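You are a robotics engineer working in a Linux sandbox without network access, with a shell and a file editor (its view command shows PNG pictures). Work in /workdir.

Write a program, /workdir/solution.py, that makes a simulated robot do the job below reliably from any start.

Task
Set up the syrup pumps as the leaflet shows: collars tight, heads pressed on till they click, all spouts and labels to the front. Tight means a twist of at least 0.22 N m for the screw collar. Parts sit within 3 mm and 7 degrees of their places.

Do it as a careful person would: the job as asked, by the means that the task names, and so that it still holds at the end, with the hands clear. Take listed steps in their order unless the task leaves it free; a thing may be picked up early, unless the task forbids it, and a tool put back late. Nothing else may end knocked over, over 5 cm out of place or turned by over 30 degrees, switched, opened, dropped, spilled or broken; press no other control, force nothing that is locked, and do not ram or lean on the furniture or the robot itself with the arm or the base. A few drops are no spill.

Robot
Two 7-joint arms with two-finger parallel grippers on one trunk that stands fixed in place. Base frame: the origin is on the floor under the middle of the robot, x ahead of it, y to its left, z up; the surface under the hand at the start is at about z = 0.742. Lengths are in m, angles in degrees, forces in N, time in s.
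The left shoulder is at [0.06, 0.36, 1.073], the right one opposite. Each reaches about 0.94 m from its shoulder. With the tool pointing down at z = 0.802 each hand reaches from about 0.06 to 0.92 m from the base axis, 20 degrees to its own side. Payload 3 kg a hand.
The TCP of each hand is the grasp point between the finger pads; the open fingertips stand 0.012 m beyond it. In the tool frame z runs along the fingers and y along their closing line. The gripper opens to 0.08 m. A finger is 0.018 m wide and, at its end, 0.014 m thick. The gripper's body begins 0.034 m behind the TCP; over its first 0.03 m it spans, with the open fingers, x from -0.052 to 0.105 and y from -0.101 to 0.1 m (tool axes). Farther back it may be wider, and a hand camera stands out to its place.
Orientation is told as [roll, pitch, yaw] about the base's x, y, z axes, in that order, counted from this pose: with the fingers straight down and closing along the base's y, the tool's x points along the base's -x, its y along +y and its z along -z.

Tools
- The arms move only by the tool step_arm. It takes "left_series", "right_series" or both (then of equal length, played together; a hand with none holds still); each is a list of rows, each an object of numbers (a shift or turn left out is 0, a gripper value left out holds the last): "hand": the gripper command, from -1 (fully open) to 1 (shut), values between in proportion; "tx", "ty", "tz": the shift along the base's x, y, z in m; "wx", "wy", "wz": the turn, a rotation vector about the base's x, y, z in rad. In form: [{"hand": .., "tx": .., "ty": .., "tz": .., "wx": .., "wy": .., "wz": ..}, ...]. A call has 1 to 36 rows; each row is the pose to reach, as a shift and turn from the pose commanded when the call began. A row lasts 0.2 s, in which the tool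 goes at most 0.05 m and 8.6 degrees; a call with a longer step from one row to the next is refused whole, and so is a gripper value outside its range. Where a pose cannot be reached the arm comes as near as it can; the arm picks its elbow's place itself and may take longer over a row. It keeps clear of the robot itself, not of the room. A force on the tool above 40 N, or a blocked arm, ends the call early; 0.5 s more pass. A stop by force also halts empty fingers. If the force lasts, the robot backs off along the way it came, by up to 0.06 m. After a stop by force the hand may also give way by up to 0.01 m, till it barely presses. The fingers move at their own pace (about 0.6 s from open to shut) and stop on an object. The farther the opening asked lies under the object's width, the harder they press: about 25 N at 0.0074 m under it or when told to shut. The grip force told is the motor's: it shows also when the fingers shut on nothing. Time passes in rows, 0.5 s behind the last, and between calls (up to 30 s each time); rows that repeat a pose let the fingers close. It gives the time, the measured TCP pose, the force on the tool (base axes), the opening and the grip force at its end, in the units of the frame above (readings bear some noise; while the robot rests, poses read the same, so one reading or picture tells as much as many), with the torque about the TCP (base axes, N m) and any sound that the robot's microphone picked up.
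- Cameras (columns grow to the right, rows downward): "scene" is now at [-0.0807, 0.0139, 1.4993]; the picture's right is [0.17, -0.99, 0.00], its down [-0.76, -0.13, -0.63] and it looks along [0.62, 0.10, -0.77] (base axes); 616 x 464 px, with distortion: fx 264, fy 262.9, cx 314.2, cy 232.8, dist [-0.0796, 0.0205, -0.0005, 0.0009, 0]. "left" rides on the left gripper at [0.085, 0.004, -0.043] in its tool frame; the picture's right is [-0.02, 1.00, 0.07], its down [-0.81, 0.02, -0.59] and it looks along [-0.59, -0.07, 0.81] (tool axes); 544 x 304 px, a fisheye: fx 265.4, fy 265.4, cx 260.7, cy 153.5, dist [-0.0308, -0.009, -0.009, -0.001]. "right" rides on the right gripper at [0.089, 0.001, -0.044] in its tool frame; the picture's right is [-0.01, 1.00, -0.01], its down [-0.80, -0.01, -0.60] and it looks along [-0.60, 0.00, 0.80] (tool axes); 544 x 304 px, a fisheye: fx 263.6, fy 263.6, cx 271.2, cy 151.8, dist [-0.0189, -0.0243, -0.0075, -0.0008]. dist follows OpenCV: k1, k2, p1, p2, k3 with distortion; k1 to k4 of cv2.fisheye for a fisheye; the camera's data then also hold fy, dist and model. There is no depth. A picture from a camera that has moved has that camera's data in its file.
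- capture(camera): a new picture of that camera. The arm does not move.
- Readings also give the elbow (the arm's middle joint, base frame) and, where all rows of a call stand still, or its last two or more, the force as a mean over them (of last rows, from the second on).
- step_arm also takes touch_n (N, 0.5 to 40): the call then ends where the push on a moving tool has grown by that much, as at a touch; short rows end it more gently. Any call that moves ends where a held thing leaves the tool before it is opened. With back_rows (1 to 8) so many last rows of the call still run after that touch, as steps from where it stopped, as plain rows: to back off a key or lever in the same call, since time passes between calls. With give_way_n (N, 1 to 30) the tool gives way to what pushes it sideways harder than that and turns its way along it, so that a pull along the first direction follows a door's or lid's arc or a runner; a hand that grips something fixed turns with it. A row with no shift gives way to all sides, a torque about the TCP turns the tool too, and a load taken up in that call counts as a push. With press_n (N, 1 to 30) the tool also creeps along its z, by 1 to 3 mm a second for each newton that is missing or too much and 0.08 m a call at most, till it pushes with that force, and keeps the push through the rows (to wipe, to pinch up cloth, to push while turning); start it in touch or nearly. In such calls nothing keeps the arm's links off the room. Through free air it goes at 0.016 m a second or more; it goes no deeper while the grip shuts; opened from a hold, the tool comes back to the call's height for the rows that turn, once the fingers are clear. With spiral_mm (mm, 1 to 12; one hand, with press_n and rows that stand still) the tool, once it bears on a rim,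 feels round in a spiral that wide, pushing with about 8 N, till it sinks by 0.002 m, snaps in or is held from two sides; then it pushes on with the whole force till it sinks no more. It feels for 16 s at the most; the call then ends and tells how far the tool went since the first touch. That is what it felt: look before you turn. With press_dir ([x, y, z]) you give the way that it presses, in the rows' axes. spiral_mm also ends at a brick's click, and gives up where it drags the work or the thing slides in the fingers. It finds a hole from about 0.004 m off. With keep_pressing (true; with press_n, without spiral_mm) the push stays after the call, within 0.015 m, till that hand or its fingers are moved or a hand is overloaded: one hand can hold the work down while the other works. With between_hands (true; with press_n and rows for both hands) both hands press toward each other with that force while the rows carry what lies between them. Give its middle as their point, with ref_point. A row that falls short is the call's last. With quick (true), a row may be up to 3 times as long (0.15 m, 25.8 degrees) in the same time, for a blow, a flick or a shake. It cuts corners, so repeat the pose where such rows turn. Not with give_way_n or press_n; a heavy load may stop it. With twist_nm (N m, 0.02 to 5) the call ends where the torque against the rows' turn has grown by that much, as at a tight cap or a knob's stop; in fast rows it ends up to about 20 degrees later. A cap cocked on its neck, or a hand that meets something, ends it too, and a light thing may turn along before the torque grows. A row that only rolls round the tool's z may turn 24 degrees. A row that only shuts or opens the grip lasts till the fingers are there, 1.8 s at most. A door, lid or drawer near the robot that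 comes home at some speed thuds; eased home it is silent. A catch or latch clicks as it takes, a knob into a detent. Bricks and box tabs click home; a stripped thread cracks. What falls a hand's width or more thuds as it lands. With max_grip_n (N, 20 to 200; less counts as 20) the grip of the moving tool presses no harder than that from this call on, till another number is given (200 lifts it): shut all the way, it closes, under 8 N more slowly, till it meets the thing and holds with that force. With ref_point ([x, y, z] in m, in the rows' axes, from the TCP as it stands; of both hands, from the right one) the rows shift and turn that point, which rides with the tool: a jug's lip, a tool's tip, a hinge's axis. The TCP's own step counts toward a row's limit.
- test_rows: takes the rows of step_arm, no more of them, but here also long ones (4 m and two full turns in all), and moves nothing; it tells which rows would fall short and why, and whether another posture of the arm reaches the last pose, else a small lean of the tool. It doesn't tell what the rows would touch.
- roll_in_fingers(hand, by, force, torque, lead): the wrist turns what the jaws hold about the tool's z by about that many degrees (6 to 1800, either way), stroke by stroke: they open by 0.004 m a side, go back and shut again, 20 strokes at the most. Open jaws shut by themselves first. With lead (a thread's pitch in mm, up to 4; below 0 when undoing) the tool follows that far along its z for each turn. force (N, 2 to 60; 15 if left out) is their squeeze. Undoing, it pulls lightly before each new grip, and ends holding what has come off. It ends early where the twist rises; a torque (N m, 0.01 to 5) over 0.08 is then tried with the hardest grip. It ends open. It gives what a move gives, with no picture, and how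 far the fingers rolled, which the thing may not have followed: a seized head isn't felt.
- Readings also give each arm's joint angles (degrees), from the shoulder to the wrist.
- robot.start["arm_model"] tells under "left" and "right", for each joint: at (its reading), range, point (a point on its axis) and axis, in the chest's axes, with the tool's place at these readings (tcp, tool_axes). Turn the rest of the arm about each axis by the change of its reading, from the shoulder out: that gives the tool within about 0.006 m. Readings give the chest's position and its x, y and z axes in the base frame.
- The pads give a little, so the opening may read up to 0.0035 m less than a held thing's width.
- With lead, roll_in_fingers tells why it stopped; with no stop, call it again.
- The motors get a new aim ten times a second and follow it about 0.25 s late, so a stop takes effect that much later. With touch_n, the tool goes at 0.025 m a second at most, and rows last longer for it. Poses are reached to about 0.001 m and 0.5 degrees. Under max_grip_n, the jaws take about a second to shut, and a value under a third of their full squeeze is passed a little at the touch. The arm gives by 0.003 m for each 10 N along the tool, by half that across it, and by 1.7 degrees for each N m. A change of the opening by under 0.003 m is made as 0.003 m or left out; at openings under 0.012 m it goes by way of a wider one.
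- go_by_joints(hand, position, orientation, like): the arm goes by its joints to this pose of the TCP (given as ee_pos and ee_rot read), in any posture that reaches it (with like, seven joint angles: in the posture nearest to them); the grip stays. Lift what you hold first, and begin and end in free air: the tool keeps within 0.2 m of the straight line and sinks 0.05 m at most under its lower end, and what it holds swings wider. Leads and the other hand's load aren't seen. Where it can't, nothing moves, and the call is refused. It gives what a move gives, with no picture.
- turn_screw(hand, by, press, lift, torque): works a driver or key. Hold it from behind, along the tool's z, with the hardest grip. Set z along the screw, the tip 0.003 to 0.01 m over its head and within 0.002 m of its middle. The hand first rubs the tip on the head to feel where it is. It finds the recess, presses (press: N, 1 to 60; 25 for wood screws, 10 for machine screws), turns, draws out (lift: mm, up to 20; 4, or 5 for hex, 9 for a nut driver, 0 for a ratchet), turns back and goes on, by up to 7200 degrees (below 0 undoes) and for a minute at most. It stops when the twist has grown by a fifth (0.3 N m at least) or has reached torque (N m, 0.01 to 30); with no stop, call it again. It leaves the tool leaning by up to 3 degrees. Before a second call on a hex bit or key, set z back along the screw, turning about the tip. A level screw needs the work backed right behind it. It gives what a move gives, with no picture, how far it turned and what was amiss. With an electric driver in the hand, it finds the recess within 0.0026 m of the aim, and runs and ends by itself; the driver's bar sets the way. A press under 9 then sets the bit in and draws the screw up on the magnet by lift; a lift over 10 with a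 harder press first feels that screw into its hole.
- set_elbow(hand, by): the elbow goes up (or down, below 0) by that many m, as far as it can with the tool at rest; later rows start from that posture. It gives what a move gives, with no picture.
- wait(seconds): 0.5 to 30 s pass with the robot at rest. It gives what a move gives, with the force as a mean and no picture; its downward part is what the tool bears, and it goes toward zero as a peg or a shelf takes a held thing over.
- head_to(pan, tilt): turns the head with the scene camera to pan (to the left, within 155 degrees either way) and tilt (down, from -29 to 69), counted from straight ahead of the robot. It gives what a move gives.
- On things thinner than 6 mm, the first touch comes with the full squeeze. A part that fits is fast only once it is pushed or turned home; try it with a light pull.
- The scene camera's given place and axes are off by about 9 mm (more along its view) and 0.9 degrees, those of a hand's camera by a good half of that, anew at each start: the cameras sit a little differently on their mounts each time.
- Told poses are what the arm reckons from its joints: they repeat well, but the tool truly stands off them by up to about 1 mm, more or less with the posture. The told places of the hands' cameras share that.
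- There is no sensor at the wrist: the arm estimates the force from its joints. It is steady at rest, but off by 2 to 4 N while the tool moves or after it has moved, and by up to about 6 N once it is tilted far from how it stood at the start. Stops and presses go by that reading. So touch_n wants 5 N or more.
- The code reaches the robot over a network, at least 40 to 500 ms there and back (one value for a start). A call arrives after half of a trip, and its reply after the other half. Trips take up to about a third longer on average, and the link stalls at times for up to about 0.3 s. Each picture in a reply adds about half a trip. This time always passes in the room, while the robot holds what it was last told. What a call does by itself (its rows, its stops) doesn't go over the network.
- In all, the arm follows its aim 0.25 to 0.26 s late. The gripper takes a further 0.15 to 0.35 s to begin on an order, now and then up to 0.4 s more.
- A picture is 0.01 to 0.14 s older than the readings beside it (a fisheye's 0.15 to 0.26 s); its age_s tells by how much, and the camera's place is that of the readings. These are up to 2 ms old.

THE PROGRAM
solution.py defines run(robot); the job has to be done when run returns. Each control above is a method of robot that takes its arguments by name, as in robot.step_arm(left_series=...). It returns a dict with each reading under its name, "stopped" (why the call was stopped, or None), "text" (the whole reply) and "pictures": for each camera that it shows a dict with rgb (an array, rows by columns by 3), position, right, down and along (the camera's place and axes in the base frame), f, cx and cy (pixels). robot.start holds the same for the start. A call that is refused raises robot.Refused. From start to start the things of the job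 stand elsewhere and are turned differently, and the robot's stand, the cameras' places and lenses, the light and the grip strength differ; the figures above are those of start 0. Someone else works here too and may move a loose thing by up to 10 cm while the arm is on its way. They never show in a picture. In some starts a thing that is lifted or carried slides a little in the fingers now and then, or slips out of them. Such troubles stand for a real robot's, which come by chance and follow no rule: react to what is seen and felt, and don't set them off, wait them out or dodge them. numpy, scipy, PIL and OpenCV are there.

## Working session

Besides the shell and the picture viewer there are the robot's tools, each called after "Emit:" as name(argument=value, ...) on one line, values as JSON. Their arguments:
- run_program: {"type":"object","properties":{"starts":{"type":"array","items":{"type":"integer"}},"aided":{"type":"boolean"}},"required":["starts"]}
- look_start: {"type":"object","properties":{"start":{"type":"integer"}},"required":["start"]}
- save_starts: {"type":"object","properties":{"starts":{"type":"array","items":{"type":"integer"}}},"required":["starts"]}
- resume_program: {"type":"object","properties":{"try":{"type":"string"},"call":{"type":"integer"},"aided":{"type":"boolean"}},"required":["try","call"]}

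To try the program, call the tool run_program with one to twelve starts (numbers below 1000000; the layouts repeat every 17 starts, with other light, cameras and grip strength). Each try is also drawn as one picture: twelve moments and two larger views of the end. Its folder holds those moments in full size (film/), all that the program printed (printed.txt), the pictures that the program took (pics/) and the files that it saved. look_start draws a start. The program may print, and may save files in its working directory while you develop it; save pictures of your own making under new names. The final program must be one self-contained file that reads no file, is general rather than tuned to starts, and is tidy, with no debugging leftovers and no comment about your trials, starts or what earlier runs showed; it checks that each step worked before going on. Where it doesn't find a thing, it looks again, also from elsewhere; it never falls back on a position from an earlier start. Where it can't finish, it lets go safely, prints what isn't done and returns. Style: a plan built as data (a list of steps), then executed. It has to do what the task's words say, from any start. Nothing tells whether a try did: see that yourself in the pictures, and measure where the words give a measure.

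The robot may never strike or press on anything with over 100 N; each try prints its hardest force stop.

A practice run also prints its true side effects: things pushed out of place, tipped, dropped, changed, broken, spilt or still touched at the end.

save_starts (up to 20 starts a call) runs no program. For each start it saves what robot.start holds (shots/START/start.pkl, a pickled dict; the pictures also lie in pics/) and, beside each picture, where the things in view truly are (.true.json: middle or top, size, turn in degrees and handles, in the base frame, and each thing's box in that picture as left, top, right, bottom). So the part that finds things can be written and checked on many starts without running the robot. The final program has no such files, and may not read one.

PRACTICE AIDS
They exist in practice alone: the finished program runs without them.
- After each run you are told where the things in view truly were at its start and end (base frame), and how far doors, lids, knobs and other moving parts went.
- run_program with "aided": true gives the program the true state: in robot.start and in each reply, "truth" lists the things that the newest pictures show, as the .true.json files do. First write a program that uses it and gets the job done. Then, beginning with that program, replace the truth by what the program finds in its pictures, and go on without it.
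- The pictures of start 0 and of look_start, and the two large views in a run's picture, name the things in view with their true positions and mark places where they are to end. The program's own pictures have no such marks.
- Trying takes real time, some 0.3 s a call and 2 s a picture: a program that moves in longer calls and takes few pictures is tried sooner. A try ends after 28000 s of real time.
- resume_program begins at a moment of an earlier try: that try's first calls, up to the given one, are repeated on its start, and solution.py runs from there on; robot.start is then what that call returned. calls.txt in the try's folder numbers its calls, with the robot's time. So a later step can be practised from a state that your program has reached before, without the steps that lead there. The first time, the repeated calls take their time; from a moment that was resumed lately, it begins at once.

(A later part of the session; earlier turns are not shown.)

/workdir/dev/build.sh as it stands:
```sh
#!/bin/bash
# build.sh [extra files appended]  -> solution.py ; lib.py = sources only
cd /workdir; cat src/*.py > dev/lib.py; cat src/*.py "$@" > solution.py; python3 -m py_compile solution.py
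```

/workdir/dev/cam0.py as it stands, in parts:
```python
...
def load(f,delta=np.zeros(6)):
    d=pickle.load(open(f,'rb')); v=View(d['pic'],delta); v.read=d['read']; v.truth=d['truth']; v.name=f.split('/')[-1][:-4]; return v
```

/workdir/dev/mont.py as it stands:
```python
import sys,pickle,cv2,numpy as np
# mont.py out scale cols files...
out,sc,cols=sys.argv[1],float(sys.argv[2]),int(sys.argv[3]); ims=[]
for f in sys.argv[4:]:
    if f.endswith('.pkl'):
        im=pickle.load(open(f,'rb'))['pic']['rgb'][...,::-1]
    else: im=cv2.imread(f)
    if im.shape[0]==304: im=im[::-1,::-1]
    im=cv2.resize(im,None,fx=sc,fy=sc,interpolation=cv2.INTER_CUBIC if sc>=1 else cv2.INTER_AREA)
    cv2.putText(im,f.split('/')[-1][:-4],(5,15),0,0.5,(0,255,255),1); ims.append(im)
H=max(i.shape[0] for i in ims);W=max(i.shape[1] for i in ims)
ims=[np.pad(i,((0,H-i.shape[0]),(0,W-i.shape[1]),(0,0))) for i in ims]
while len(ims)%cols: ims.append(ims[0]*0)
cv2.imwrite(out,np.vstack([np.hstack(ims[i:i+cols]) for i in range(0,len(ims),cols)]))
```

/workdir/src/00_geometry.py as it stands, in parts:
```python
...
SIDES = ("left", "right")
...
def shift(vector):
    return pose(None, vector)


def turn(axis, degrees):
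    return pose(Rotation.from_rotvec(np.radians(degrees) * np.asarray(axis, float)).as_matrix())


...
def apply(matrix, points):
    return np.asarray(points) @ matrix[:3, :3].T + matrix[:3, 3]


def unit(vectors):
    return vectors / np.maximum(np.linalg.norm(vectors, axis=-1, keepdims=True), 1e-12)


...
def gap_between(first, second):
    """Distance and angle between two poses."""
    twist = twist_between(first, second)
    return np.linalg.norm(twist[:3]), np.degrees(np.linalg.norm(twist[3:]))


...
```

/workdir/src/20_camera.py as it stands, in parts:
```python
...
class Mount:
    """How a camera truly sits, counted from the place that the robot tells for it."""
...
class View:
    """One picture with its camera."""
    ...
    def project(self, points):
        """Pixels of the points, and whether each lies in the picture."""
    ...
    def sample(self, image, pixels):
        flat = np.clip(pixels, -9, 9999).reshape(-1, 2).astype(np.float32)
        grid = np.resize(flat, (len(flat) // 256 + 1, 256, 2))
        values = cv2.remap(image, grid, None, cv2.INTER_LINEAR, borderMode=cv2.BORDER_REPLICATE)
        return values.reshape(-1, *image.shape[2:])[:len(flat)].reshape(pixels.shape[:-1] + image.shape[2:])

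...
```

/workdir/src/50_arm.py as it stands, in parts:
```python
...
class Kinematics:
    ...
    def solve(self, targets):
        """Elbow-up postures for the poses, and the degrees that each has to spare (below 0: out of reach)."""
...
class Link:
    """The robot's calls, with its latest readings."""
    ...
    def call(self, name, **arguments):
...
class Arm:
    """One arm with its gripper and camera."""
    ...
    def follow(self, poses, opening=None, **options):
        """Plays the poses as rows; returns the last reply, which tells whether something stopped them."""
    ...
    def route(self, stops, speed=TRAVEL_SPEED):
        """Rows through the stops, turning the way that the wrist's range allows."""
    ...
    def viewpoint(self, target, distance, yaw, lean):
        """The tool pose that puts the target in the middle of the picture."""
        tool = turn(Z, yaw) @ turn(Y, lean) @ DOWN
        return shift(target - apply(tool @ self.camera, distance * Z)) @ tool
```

View /workdir/tmp/a.png

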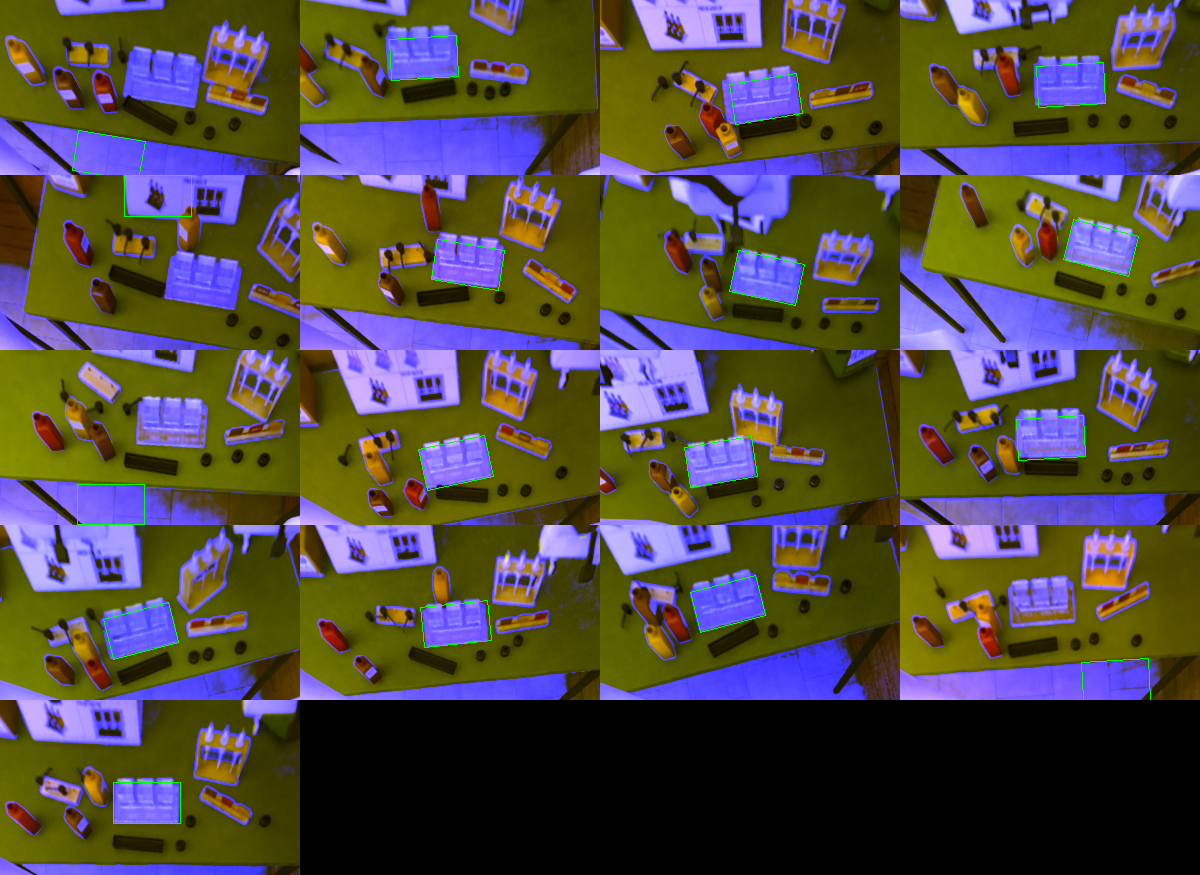

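```bash
cd /workdir; cat > dev/survey1.py <<'E'
import pickle
def ch(c): l=np.log(c+4); return np.stack([l[...,0]-l[...,1],l[...,2]-l[...,1],l.mean(-1)],-1)
def rack0(v):
    xs=np.arange(.25,.95,.004);ys=np.arange(-.5,.7,.004)
    g=np.stack(np.meshgrid(xs,ys,[0.752],indexing='ij'),-1)[:,:,0]
    uv,ok=v.project(g); c=ch(v.sample(v.image,uv))
    cc=c[40:130,40:260].reshape(-1,3); b=cc[:,1]-cc[:,0]; c=c-np.median(cc[b>np.median(b)],0); warm=c[...,0]-c[...,1]
    metal=(np.clip((warm-.08)/.08,0,1)*np.clip((.85-warm)/.2,0,1)*np.clip((c[...,2]+.5)/.2,0,1)).astype(np.float32)
    best=[]
    for yaw in range(-45,46,3):
        k=np.stack(np.meshgrid(*[np.arange(-48,49)*4.]*2,indexing='ij'),-1)@turn(Z,yaw)[:2,:2]
        d=np.maximum(abs(k[...,0])-82,abs(k[...,1])-135); f=lambda m:cv2.filter2D(metal,-1,(m/m.sum()).astype(np.float32))
        r=f(d<0);ring=(d>4)&(d<30)
        for m in(k[...,0]>86,k[...,0]<-86,k[...,1]>139,k[...,1]<-139): r=r*(1-0.8*f(ring&m))
        i=np.unravel_index(r.argmax(),r.shape); best.append((r.max(),xs[i[0]],ys[i[1]],yaw))
    return max(best)
def run(robot):
    link=Link(robot); arms={s:Arm(link,s) for s in SIDES}; data=[]
    def snap(c):
        r=link.call('capture',camera=c); data.append({'cam':c,'pic':r['pictures'][c],'truth':r.get('truth'),'read':{k:v for k,v in link.readings.items() if k not in('pictures','truth')}})
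    for a in arms.values(): a.follow(a.route([a.home]))
    link.call('head_to',pan=8,tilt=50); snap('scene')
    sc,x,y,yaw=rack0(View(data[-1]['pic'],Mount())); c=np.array([x,y,0.755]); print(np.round([sc,x,y,yaw],3))
    for a in arms.values():
        s=-np.sign(a.shoulder[1]); side=c-s*0.29*turn(Z,yaw)[:3,1]
        for t,d,yw,ln in [(side,.38,0,5),(c,.29,-30,12),(c,.22,75,22),(c,.31,155,18),(side,.40,165,18),(side,.36,80,28)]:
            opts=[a.viewpoint(t,d,yw*s,ln) for _ in range(1)]
            opts=[shift(unit((a.shoulder-t)*(1,1,0))*b)@opts[0] for b in np.arange(0,.3,.02)]
            sp=a.kinematics.solve(opts)[1]; i=np.argmax(sp>5)
            rows=a.route([opts[i]]); r=a.follow(rows+rows[-1:]); snap(a.side)
            g=gap_between(a.pose,opts[i])
            if i or r['stopped'] or g[0]>.002 or g[1]>1: print(a.side,yw,i,r['stopped'],np.round(g,4))
        a.follow(a.route([a.home]))
    pickle.dump(data,open('survey.pkl','wb'))
E
dev/build.sh dev/survey1.py
```

```text
(no output)
```

Emit:
run_program(starts=[17,18,19,20,21,22], aided=true)

```text
start 17: the program ran to its end; ended at 48 s after 30 calls; force stops 0; side effects: none; picture: runs/006_start17/film.png
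truly, at the start (base frame, m): drip trough middle [0.466, 0.083, 0.751], turned -119.0 degrees; maple plate middle [0.507, -0.333, 0.766], turned 76.0 degrees; maple bottle middle [0.527, 0.37, 0.801], turned -88.0 degrees; pump stem middle [0.644, -0.171, 0.826], turned 5.0 degrees; berry plate middle [0.526, -0.257, 0.766], turned -104.0 degrees; berry bottle middle [0.514, 0.239, 0.801], turned -85.0 degrees; pump stem middle [0.627, -0.227, 0.826], turned -154.0 degrees; honey plate middle [0.546, -0.181, 0.766], turned -104.0 degrees; honey bottle middle [0.623, 0.523, 0.801], turned -78.0 degrees; pump stem middle [0.61, -0.283, 0.826], turned 8.0 degrees; screw collar middle [0.458, -0.074, 0.752], turned -87.0 degrees; pump head middle [0.688, 0.386, 0.767], turned -88.0 degrees; screw collar middle [0.399, -0.149, 0.752], turned -126.0 degrees; pump head middle [0.673, 0.308, 0.767], turned -94.0 degrees; screw collar middle [0.433, -0.249, 0.752], turned 97.0 degrees; pump head middle [0.718, 0.191, 0.755], turned 97.0 degrees
truly, at the end (base frame, m): drip trough middle [0.466, 0.083, 0.751], turned -119.0 degrees; maple plate middle [0.507, -0.333, 0.766], turned 76.0 degrees; maple bottle middle [0.527, 0.37, 0.801], turned -88.0 degrees; pump stem middle [0.644, -0.171, 0.826], turned 5.0 degrees; berry plate middle [0.526, -0.257, 0.766], turned -104.0 degrees; berry bottle middle [0.514, 0.239, 0.801], turned -85.0 degrees; pump stem middle [0.627, -0.227, 0.826], turned -154.0 degrees; honey plate middle [0.546, -0.181, 0.766], turned -104.0 degrees; honey bottle middle [0.623, 0.523, 0.801], turned -78.0 degrees; pump stem middle [0.61, -0.283, 0.826], turned 8.0 degrees; screw collar middle [0.458, -0.074, 0.752], turned -87.0 degrees; pump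 head middle [0.688, 0.386, 0.767], turned -88.0 degrees; screw collar middle [0.399, -0.149, 0.752], turned -126.0 degrees; pump head middle [0.673, 0.308, 0.767], turned -94.0 degrees; screw collar middle [0.433, -0.249, 0.752], turned 97.0 degrees; pump head middle [0.718, 0.191, 0.755], turned 97.0 degrees
[ 0.618  0.942  0.324 -3.   ]
left 0 3 None [0.0006 0.4472]
left -30 5 None [0.0005 0.4674]
left 75 6 None [5.24000e-02 7.90903e+01]
left 155 3 None [1.215000e-01 1.569103e+02]
left 165 8 None [  0.3199 163.0075]
left 80 7 None [ 0.2715 76.4826]
right 0 5 None [2.000e-04 2.236e-01]
right -30 0 None [ 0.3888 30.3842]
right 75 0 None [ 0.4486 76.9952]
right 155 0 None [  0.4135 155.0614]
right 165 8 None [7.050000e-02 1.635058e+02]
right 80 14 None [6.03000e-02 7.74168e+01]

start 18: the program ran to its end; ended at 38 s after 30 calls; force stops 0; side effects: none; picture: runs/006_start18/film.png
truly, at the start (base frame, m): drip trough middle [0.554, 0.156, 0.754], turned 100.0 degrees; maple plate middle [0.64, -0.046, 0.768], turned 83.0 degrees; maple bottle middle [0.569, 0.35, 0.802], turned -22.0 degrees; pump stem middle [0.89, -0.058, 0.826], turned -59.0 degrees; berry plate middle [0.631, -0.114, 0.768], turned 83.0 degrees; berry bottle middle [0.656, 0.63, 0.802], turned 116.0 degrees; pump stem middle [0.865, -0.108, 0.826], turned -149.0 degrees; honey plate middle [0.622, -0.187, 0.768], turned 81.0 degrees; honey bottle middle [0.533, 0.597, 0.802], turned 30.0 degrees; pump stem middle [0.84, -0.159, 0.826], turned 2.0 degrees; screw collar middle [0.565, -0.014, 0.755], turned -90.0 degrees; pump head middle [0.7, 0.538, 0.77], turned -112.0 degrees; screw collar middle [0.55, -0.085, 0.755], turned -101.0 degrees; pump head middle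 [0.665, 0.476, 0.77], turned -114.0 degrees; screw collar middle [0.563, -0.146, 0.755], turned -79.0 degrees; pump head middle [0.799, 0.324, 0.757], turned 31.0 degrees
truly, at the end (base frame, m): drip trough middle [0.554, 0.156, 0.754], turned 100.0 degrees; maple plate middle [0.64, -0.046, 0.768], turned 83.0 degrees; maple bottle middle [0.569, 0.35, 0.802], turned -22.0 degrees; pump stem middle [0.89, -0.058, 0.826], turned -59.0 degrees; berry plate middle [0.631, -0.114, 0.768], turned 83.0 degrees; berry bottle middle [0.656, 0.63, 0.802], turned 116.0 degrees; pump stem middle [0.865, -0.108, 0.826], turned -149.0 degrees; honey plate middle [0.622, -0.187, 0.768], turned 81.0 degrees; honey bottle middle [0.533, 0.597, 0.802], turned 30.0 degrees; pump stem middle [0.84, -0.159, 0.826], turned 2.0 degrees; screw collar middle [0.565, -0.014, 0.755], turned -90.0 degrees; pump head middle [0.7, 0.538, 0.77], turned -112.0 degrees; screw collar middle [0.55, -0.085, 0.755], turned -101.0 degrees; pump head middle [0.665, 0.476, 0.77], turned -114.0 degrees; screw collar middle [0.563, -0.146, 0.755], turned -79.0 degrees; pump head middle [0.799, 0.324, 0.757], turned 31.0 degrees
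[  0.463   0.922  -0.08  -27.   ]
left 0 9 None [0.0003 0.2519]
left -30 9 None [0.0006 0.2857]
left 75 13 None [5.65000e-02 8.16943e+01]
left 155 8 None [7.960000e-02 1.605938e+02]
left 165 11 None [  0.2481 169.0892]
left 80 0 None [ 0.3853 85.0122]
right -30 5 None [0.0003 0.2857]
right 75 9 None [6.27000e-02 9.78205e+01]
right 155 5 None [7.610000e-02 1.759573e+02]
right 165 0 None [  0.2376 175.5249]
right 80 0 None [ 0.2198 98.8891]

start 19: the program ran to its end; ended at 40 s after 30 calls; force stops 0; side effects: none; picture: runs/006_start19/film.png
truly, at the start (base frame, m): drip trough middle [0.429, 0.032, 0.756], turned 100.0 degrees; maple plate middle [0.555, -0.253, 0.771], turned 101.0 degrees; maple bottle middle [0.338, 0.355, 0.808], turned -158.0 degrees; pump stem middle [0.778, -0.068, 0.833], turned -157.0 degrees; berry plate middle [0.568, -0.322, 0.771], turned -79.0 degrees; berry bottle middle [0.415, 0.232, 0.808], turned 152.0 degrees; pump stem middle [0.76, -0.126, 0.833], turned 141.0 degrees; honey plate middle [0.54, -0.174, 0.771], turned -79.0 degrees; honey bottle middle [0.347, 0.174, 0.808], turned -64.0 degrees; pump stem middle [0.742, -0.183, 0.833], turned -118.0 degrees; screw collar middle [0.453, -0.117, 0.757], turned -179.0 degrees; pump head middle [0.568, 0.465, 0.76], turned -127.0 degrees; screw collar middle [0.408, -0.2, 0.757], turned -125.0 degrees; pump head middle [0.628, 0.368, 0.771], turned 63.0 degrees; screw collar middle [0.429, -0.391, 0.757], turned 106.0 degrees; pump head middle [0.54, 0.309, 0.771], turned -119.0 degrees
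truly, at the end (base frame, m): drip trough middle [0.429, 0.032, 0.756], turned 100.0 degrees; maple plate middle [0.555, -0.253, 0.771], turned 101.0 degrees; maple bottle middle [0.338, 0.355, 0.808], turned -158.0 degrees; pump stem middle [0.778, -0.068, 0.833], turned -157.0 degrees; berry plate middle [0.568, -0.322, 0.771], turned -79.0 degrees; berry bottle middle [0.415, 0.232, 0.808], turned 152.0 degrees; pump stem middle [0.76, -0.126, 0.833], turned 141.0 degrees; honey plate middle [0.54, -0.174, 0.771], turned -79.0 degrees; honey bottle middle [0.347, 0.174, 0.808], turned -64.0 degrees; pump stem middle [0.742, -0.183, 0.833], turned -118.0 degrees; screw collar middle [0.453, -0.117, 0.757], turned -179.0 degrees; pump head middle [0.568, 0.465, 0.76], turned -127.0 degrees; screw collar middle [0.408, -0.2, 0.757], turned -125.0 degrees; pump head middle [0.628, 0.368, 0.771], turned 63.0 degrees; screw collar middle [0.429, -0.391, 0.757], turned 106.0 degrees; pump head middle [0.54, 0.309, 0.771], turned -119.0 degrees
[ 0.349  0.266 -0.072 -6.   ]
right 0 0 None [0.0618 1.7155]
right -30 0 None [ 0.3372 30.8439]
right 75 0 None [ 0.3685 77.0554]
right 155 0 None [  0.2897 154.4174]
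right 165 0 None [2.55000e-02 6.61261e+01]
right 80 0 None [ 0.0643 24.6149]

start 20: the program ran to its end; ended at 47 s after 30 calls; force stops 0; side effects: none; picture: runs/006_start20/film.png
truly, at the start (base frame, m): drip trough middle [0.429, 0.115, 0.757], turned 95.0 degrees; maple plate middle [0.544, -0.378, 0.771], turned 72.0 degrees; maple bottle middle [0.551, 0.457, 0.806], turned 97.0 degrees; pump stem middle [0.71, -0.208, 0.83], turned 163.0 degrees; berry plate middle [0.592, -0.23, 0.771], turned 72.0 degrees; berry bottle middle [0.59, 0.226, 0.806], turned 6.0 degrees; pump stem middle [0.715, -0.266, 0.83], turned -77.0 degrees; honey plate middle [0.568, -0.304, 0.771], turned 72.0 degrees; honey bottle middle [0.474, 0.365, 0.806], turned 168.0 degrees; pump stem middle [0.72, -0.323, 0.83], turned 45.0 degrees; screw collar middle [0.455, -0.092, 0.758], turned -71.0 degrees; pump head middle [0.664, 0.335, 0.773], turned -102.0 degrees; screw collar middle [0.452, -0.219, 0.758], turned -62.0 degrees; pump head middle [0.676, 0.28, 0.773], turned -111.0 degrees; screw collar middle [0.45, -0.402, 0.758], turned 106.0 degrees; pump head middle [0.725, 0.155, 0.76], turned 24.0 degrees
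truly, at the end (base frame, m): drip trough middle [0.429, 0.115, 0.757], turned 95.0 degrees; maple plate middle [0.544, -0.378, 0.771], turned 72.0 degrees; maple bottle middle [0.551, 0.457, 0.806], turned 97.0 degrees; pump stem middle [0.71, -0.208, 0.83], turned 163.0 degrees; berry plate middle [0.592, -0.23, 0.771], turned 72.0 degrees; berry bottle middle [0.59, 0.226, 0.806], turned 6.0 degrees; pump stem middle [0.715, -0.266, 0.83], turned -77.0 degrees; honey plate middle [0.568, -0.304, 0.771], turned 72.0 degrees; honey bottle middle [0.474, 0.365, 0.806], turned 168.0 degrees; pump stem middle [0.72, -0.323, 0.83], turned 45.0 degrees; screw collar middle [0.455, -0.092, 0.758], turned -71.0 degrees; pump head middle [0.664, 0.335, 0.773], turned -102.0 degrees; screw collar middle [0.452, -0.219, 0.758], turned -62.0 degrees; pump head middle [0.676, 0.28, 0.773], turned -111.0 degrees; screw collar middle [0.45, -0.402, 0.758], turned 106.0 degrees; pump head middle [0.725, 0.155, 0.76], turned 24.0 degrees
[ 0.454  0.606 -0.012  3.   ]

start 21: the program ran to its end; ended at 46 s after 30 calls; force stops 0; side effects: none; picture: runs/006_start21/film.png
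truly, at the start (base frame, m): drip trough middle [0.529, 0.153, 0.741], turned -110.0 degrees; maple plate middle [0.477, -0.338, 0.756], turned -112.0 degrees; maple bottle middle [0.434, 0.267, 0.792], turned 75.0 degrees; pump stem middle [0.674, -0.385, 0.817], turned 173.0 degrees; berry plate middle [0.417, -0.486, 0.756], turned -112.0 degrees; berry bottle middle [0.628, 0.36, 0.792], turned -16.0 degrees; pump stem middle [0.632, -0.426, 0.817], turned -154.0 degrees; honey plate middle [0.447, -0.412, 0.756], turned 68.0 degrees; honey bottle middle [0.678, -0.051, 0.792], turned -140.0 degrees; pump stem middle [0.59, -0.468, 0.817], turned 157.0 degrees; screw collar middle [0.374, -0.226, 0.742], turned 51.0 degrees; pump head middle [0.743, 0.248, 0.748], turned 127.0 degrees; screw collar middle [0.324, -0.319, 0.742], turned -76.0 degrees; pump head middle [0.666, 0.189, 0.757], turned -104.0 degrees; screw collar middle [0.294, -0.428, 0.742], turned 179.0 degrees; pump head middle [0.631, 0.126, 0.757], turned -109.0 degrees
truly, at the end (base frame, m): drip trough middle [0.529, 0.153, 0.741], turned -110.0 degrees; maple plate middle [0.477, -0.338, 0.756], turned -112.0 degrees; maple bottle middle [0.434, 0.267, 0.792], turned 75.0 degrees; pump stem middle [0.674, -0.385, 0.817], turned 173.0 degrees; berry plate middle [0.417, -0.486, 0.756], turned -112.0 degrees; berry bottle middle [0.628, 0.36, 0.792], turned -16.0 degrees; pump stem middle [0.632, -0.426, 0.817], turned -154.0 degrees; honey plate middle [0.447, -0.412, 0.756], turned 68.0 degrees; honey bottle middle [0.678, -0.051, 0.792], turned -140.0 degrees; pump stem middle [0.59, -0.468, 0.817], turned 157.0 degrees; screw collar middle [0.374, -0.226, 0.742], turned 51.0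 degrees; pump head middle [0.743, 0.248, 0.748], turned 127.0 degrees; screw collar middle [0.324, -0.319, 0.742], turned -76.0 degrees; pump head middle [0.666, 0.189, 0.757], turned -104.0 degrees; screw collar middle [0.294, -0.428, 0.742], turned 179.0 degrees; pump head middle [0.631, 0.126, 0.757], turned -109.0 degrees
[ 0.482  0.534 -0.108 -9.   ]

start 22: the program ran to its end; ended at 63 s after 30 calls; force stops 0; side effects: none; picture: runs/006_start22/film.png
truly, at the start (base frame, m): drip trough middle [0.446, 0.147, 0.754], turned 97.0 degrees; maple plate middle [0.541, -0.205, 0.767], turned 56.0 degrees; maple bottle middle [0.445, 0.33, 0.8], turned -117.0 degrees; pump stem middle [0.716, -0.121, 0.823], turned 133.0 degrees; berry plate middle [0.459, -0.325, 0.767], turned 56.0 degrees; berry bottle middle [0.732, 0.183, 0.8], turned 90.0 degrees; pump stem middle [0.695, -0.171, 0.823], turned -164.0 degrees; honey plate middle [0.5, -0.265, 0.767], turned 56.0 degrees; honey bottle middle [0.608, 0.557, 0.8], turned -105.0 degrees; pump stem middle [0.675, -0.221, 0.823], turned -169.0 degrees; screw collar middle [0.44, -0.074, 0.755], turned 7.0 degrees; pump head middle [0.559, 0.35, 0.77], turned -89.0 degrees; screw collar middle [0.391, -0.252, 0.755], turned 73.0 degrees; pump head middle [0.586, 0.303, 0.77], turned -84.0 degrees; screw collar middle [0.357, -0.324, 0.755], turned 114.0 degrees; pump head middle [0.62, 0.22, 0.758], turned 122.0 degrees
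truly, at the end (base frame, m): drip trough middle [0.446, 0.147, 0.754], turned 97.0 degrees; maple plate middle [0.541, -0.205, 0.767], turned 56.0 degrees; maple bottle middle [0.445, 0.33, 0.8], turned -117.0 degrees; pump stem middle [0.716, -0.121, 0.823], turned 133.0 degrees; berry plate middle [0.459, -0.325, 0.767], turned 56.0 degrees; berry bottle middle [0.732, 0.183, 0.8], turned 90.0 degrees; pump stem middle [0.695, -0.171, 0.823], turned -164.0 degrees; honey plate middle [0.5, -0.265, 0.767], turned 56.0 degrees; honey bottle middle [0.608, 0.557, 0.8], turned -105.0 degrees; pump stem middle [0.675, -0.221, 0.823], turned -169.0 degrees; screw collar middle [0.44, -0.074, 0.755], turned 7.0 degrees; pump head middle [0.559, 0.35, 0.77], turned -89.0 degrees; screw collar middle [0.391, -0.252, 0.755], turned 73.0 degrees; pump head middle [0.586, 0.303, 0.77], turned -84.0 degrees; screw collar middle [0.357, -0.324, 0.755], turned 114.0 degrees; pump head middle [0.62, 0.22, 0.758], turned 122.0 degrees
[  0.688   0.574   0.056 -12.   ]
```

```bash
cd /workdir; python3 - <<'E'
s=open('dev/survey1.py').read()
s=s.replace("f=lambda m:cv2.filter2D(metal,-1,(m/m.sum()).astype(np.float32))","f=lambda m,im=metal:cv2.filter2D(im,-1,(m/m.sum()).astype(np.float32),borderType=0)")
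s=s.replace("r=r*(1-0.8*f(ring&m))","r=r*(0.1+f(ring&m,table))**.5").replace("ring=(d>4)&(d<30)","r=np.maximum(r,0)**2;ring=(d>4)&(d<60)")
s=s.replace("    best=[]\n","    best=[];table=np.clip((.16-warm)/.08,0,1).astype(np.float32)\n").replace("-48,49","-56,57")
open('dev/survey1.py','w').write(s)
E
dev/build.sh dev/survey1.py; cat > tmp/c.py <<'E'
import sys; sys.path.insert(0,'.')
from solution import *
print([np.round(rack0(View(pickle.load(open(f'shots/{s}/start.pkl','rb'))['pictures']['scene'],Mount())),2).tolist() for s in range(17)])
for s in range(17,23): print(np.round(rack0(View(pickle.load(open(f'runs/006_start{s}/survey.pkl','rb'))[0]['pic'],Mount())),2))
E
python3 tmp/c.py; python3 dev/mont.py tmp/a.png 0.8 4 $(ls runs/006_start21/pics/*t.png | tail -12)
```

```text
[[0.47, 0.65, 0.06, 0.0], [0.65, 0.75, 0.21, 3.0], [0.35, 0.59, 0.05, 6.0], [0.88, 0.62, 0.02, 6.0], [0.83, 0.53, -0.12, -3.0], [0.56, 0.6, 0.03, -6.0], [0.73, 0.55, 0.03, -6.0], [0.79, 0.66, -0.11, -15.0], [0.93, 0.67, 0.01, -3.0], [0.69, 0.51, 0.08, 15.0], [0.44, 0.5, 0.22, 9.0], [0.55, 0.63, 0.1, 3.0], [0.81, 0.54, 0.14, 18.0], [0.53, 0.56, 0.09, 0.0], [0.89, 0.65, 0.19, 15.0], [0.71, 0.64, 0.13, 12.0], [0.87, 0.54, 0.11, 0.0]]
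[0.54 0.62 0.05 0.  ]
[ 0.61  0.75  0.22 24.  ]
[ 0.43  0.81 -0.14  0.  ]
[ 0.74  0.61 -0.01  3.  ]
[ 0.85  0.54 -0.11 -3.  ]
[ 0.58  0.57  0.06 -9.  ]
```

View /workdir/tmp/a.png

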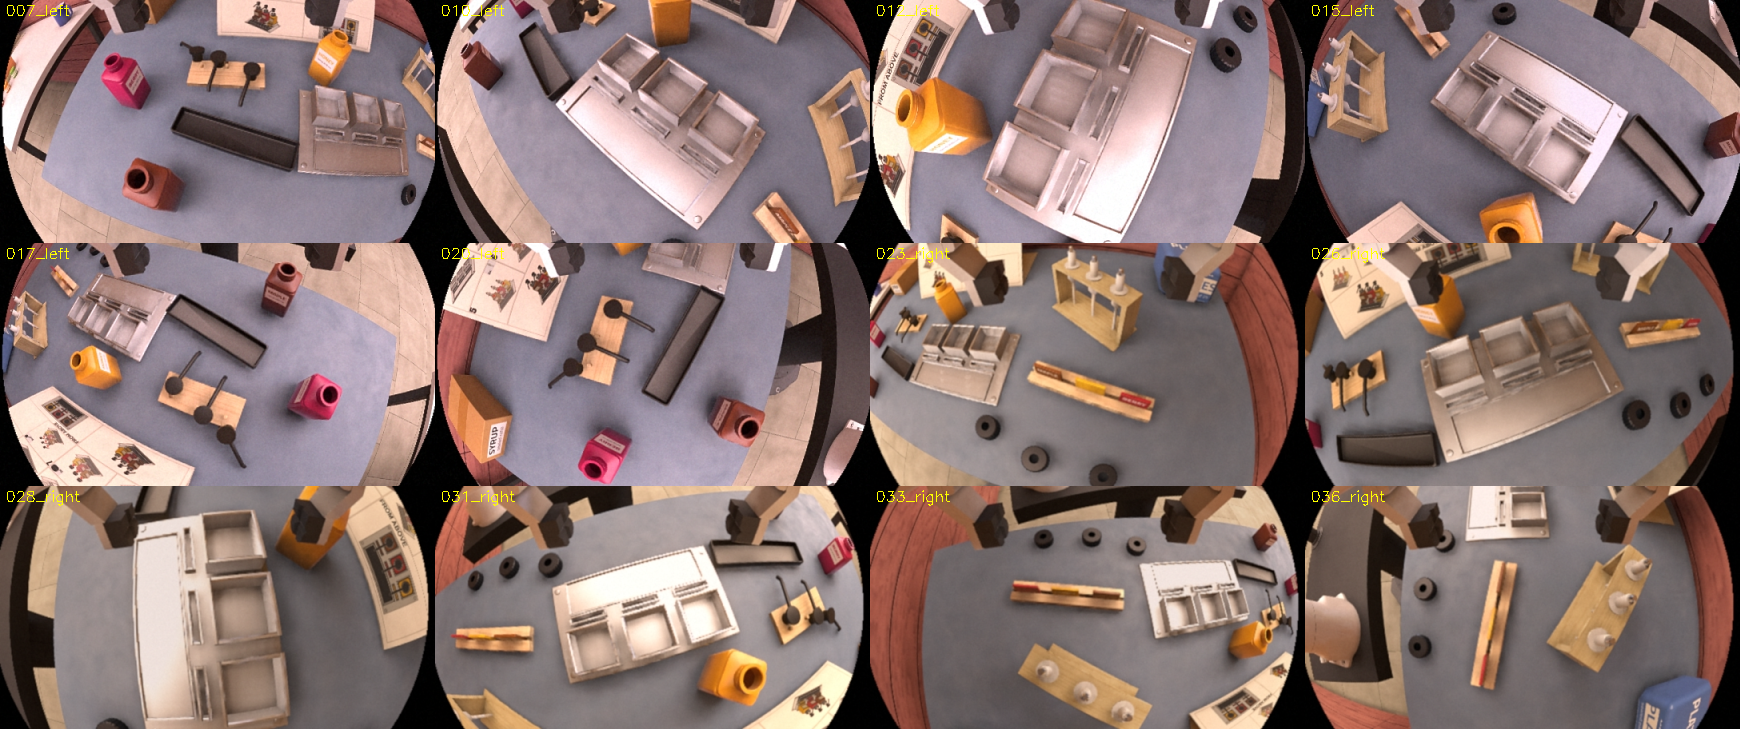

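```bash
cd /workdir; cat > dev/survey1.py <<'E'
import pickle
RACKS=[(.606,.033,-9),(.72,.204,3),(.56,.036,9),(.61,.016,3),(.53,-.11,-6),(.59,.03,-9),(.538,.032,-12),(.658,-.104,-15),(.66,.01,-3),(.498,.076,12),(.502,.216,9),(.6,.096,3),(.526,.136,15),(.554,.076,6),(.634,.188,15),(.63,.13,9),(.538,.112,0)]
TR=[.466,.554,.429,.429,.529,.446,.40,.51,.47,.38,.41,.50,.38,.42,.49,.45,.39],[.083,.156,.032,.115,.153,.147,.05,-.01,.09,.04,.19,.09,.12,.17,.16,.17,.14]
def run(robot):
    link=Link(robot); arms={s:Arm(link,s) for s in SIDES}; data=[]
    t=[t for t in robot.start['truth'] if 'trough' in t['name']][0]['centre']
    x,y,yaw=RACKS[np.argmin(np.hypot(np.array(TR[0])-t[0],np.array(TR[1])-t[1]))]; c=np.array([x,y,0.755])
    def snap(c):
        r=link.call('capture',camera=c); data.append({'cam':c,'pic':r['pictures'][c],'truth':robot.start['truth'],'read':{k:v for k,v in link.readings.items() if k not in('pictures','truth')}})
    def look(a,t,d,yw,ln):
        s=-np.sign(a.shoulder[1]); o=a.viewpoint(t,d,yw*s,ln)
        opts=[shift(unit((a.shoulder-t)*(1,1,0))*b)@o for b in np.arange(0,.3,.02)]
        sp=a.kinematics.solve(opts)[1]; i=np.argmax(sp>5)
        rows=a.route([opts[i]]); r=a.follow(rows+rows[-1:]); snap(a.side)
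        g=gap_between(a.pose,opts[i])
        if r['stopped'] or g[0]>.002 or g[1]>1: print(a.side,yw,i,r['stopped'],np.round(g,4))
    for a in arms.values(): a.follow(a.route([a.home]))
    link.call('head_to',pan=8,tilt=50); snap('scene')
    for a in arms.values():
        s=-np.sign(a.shoulder[1])
        look(a,np.array([.58,.07-s*.08,.75]),.44,20,15); look(a,np.array([.55,.07-s*.33,.75]),.42,0,5); a.follow(a.route([a.home]))
    for a in arms.values():
        s=-np.sign(a.shoulder[1]); side=c-s*0.29*turn(Z,yaw)[:3,1]
        if a.side=='left': look(a,c+apply(turn(Z,yaw),(.33,.2,.08)),.36,-yaw,-20)
        for t,d,yw,ln in [(c,.29,-30,12),(c,.25,75,22),(c,.31,155,18),(side,.40,165,18),(side,.36,80,28)]: look(a,t,d,yw,ln)
        a.follow(a.route([a.home]))
    pickle.dump(data,open('survey.pkl','wb'))
E
dev/build.sh dev/survey1.py
```

```text
(no output)
```

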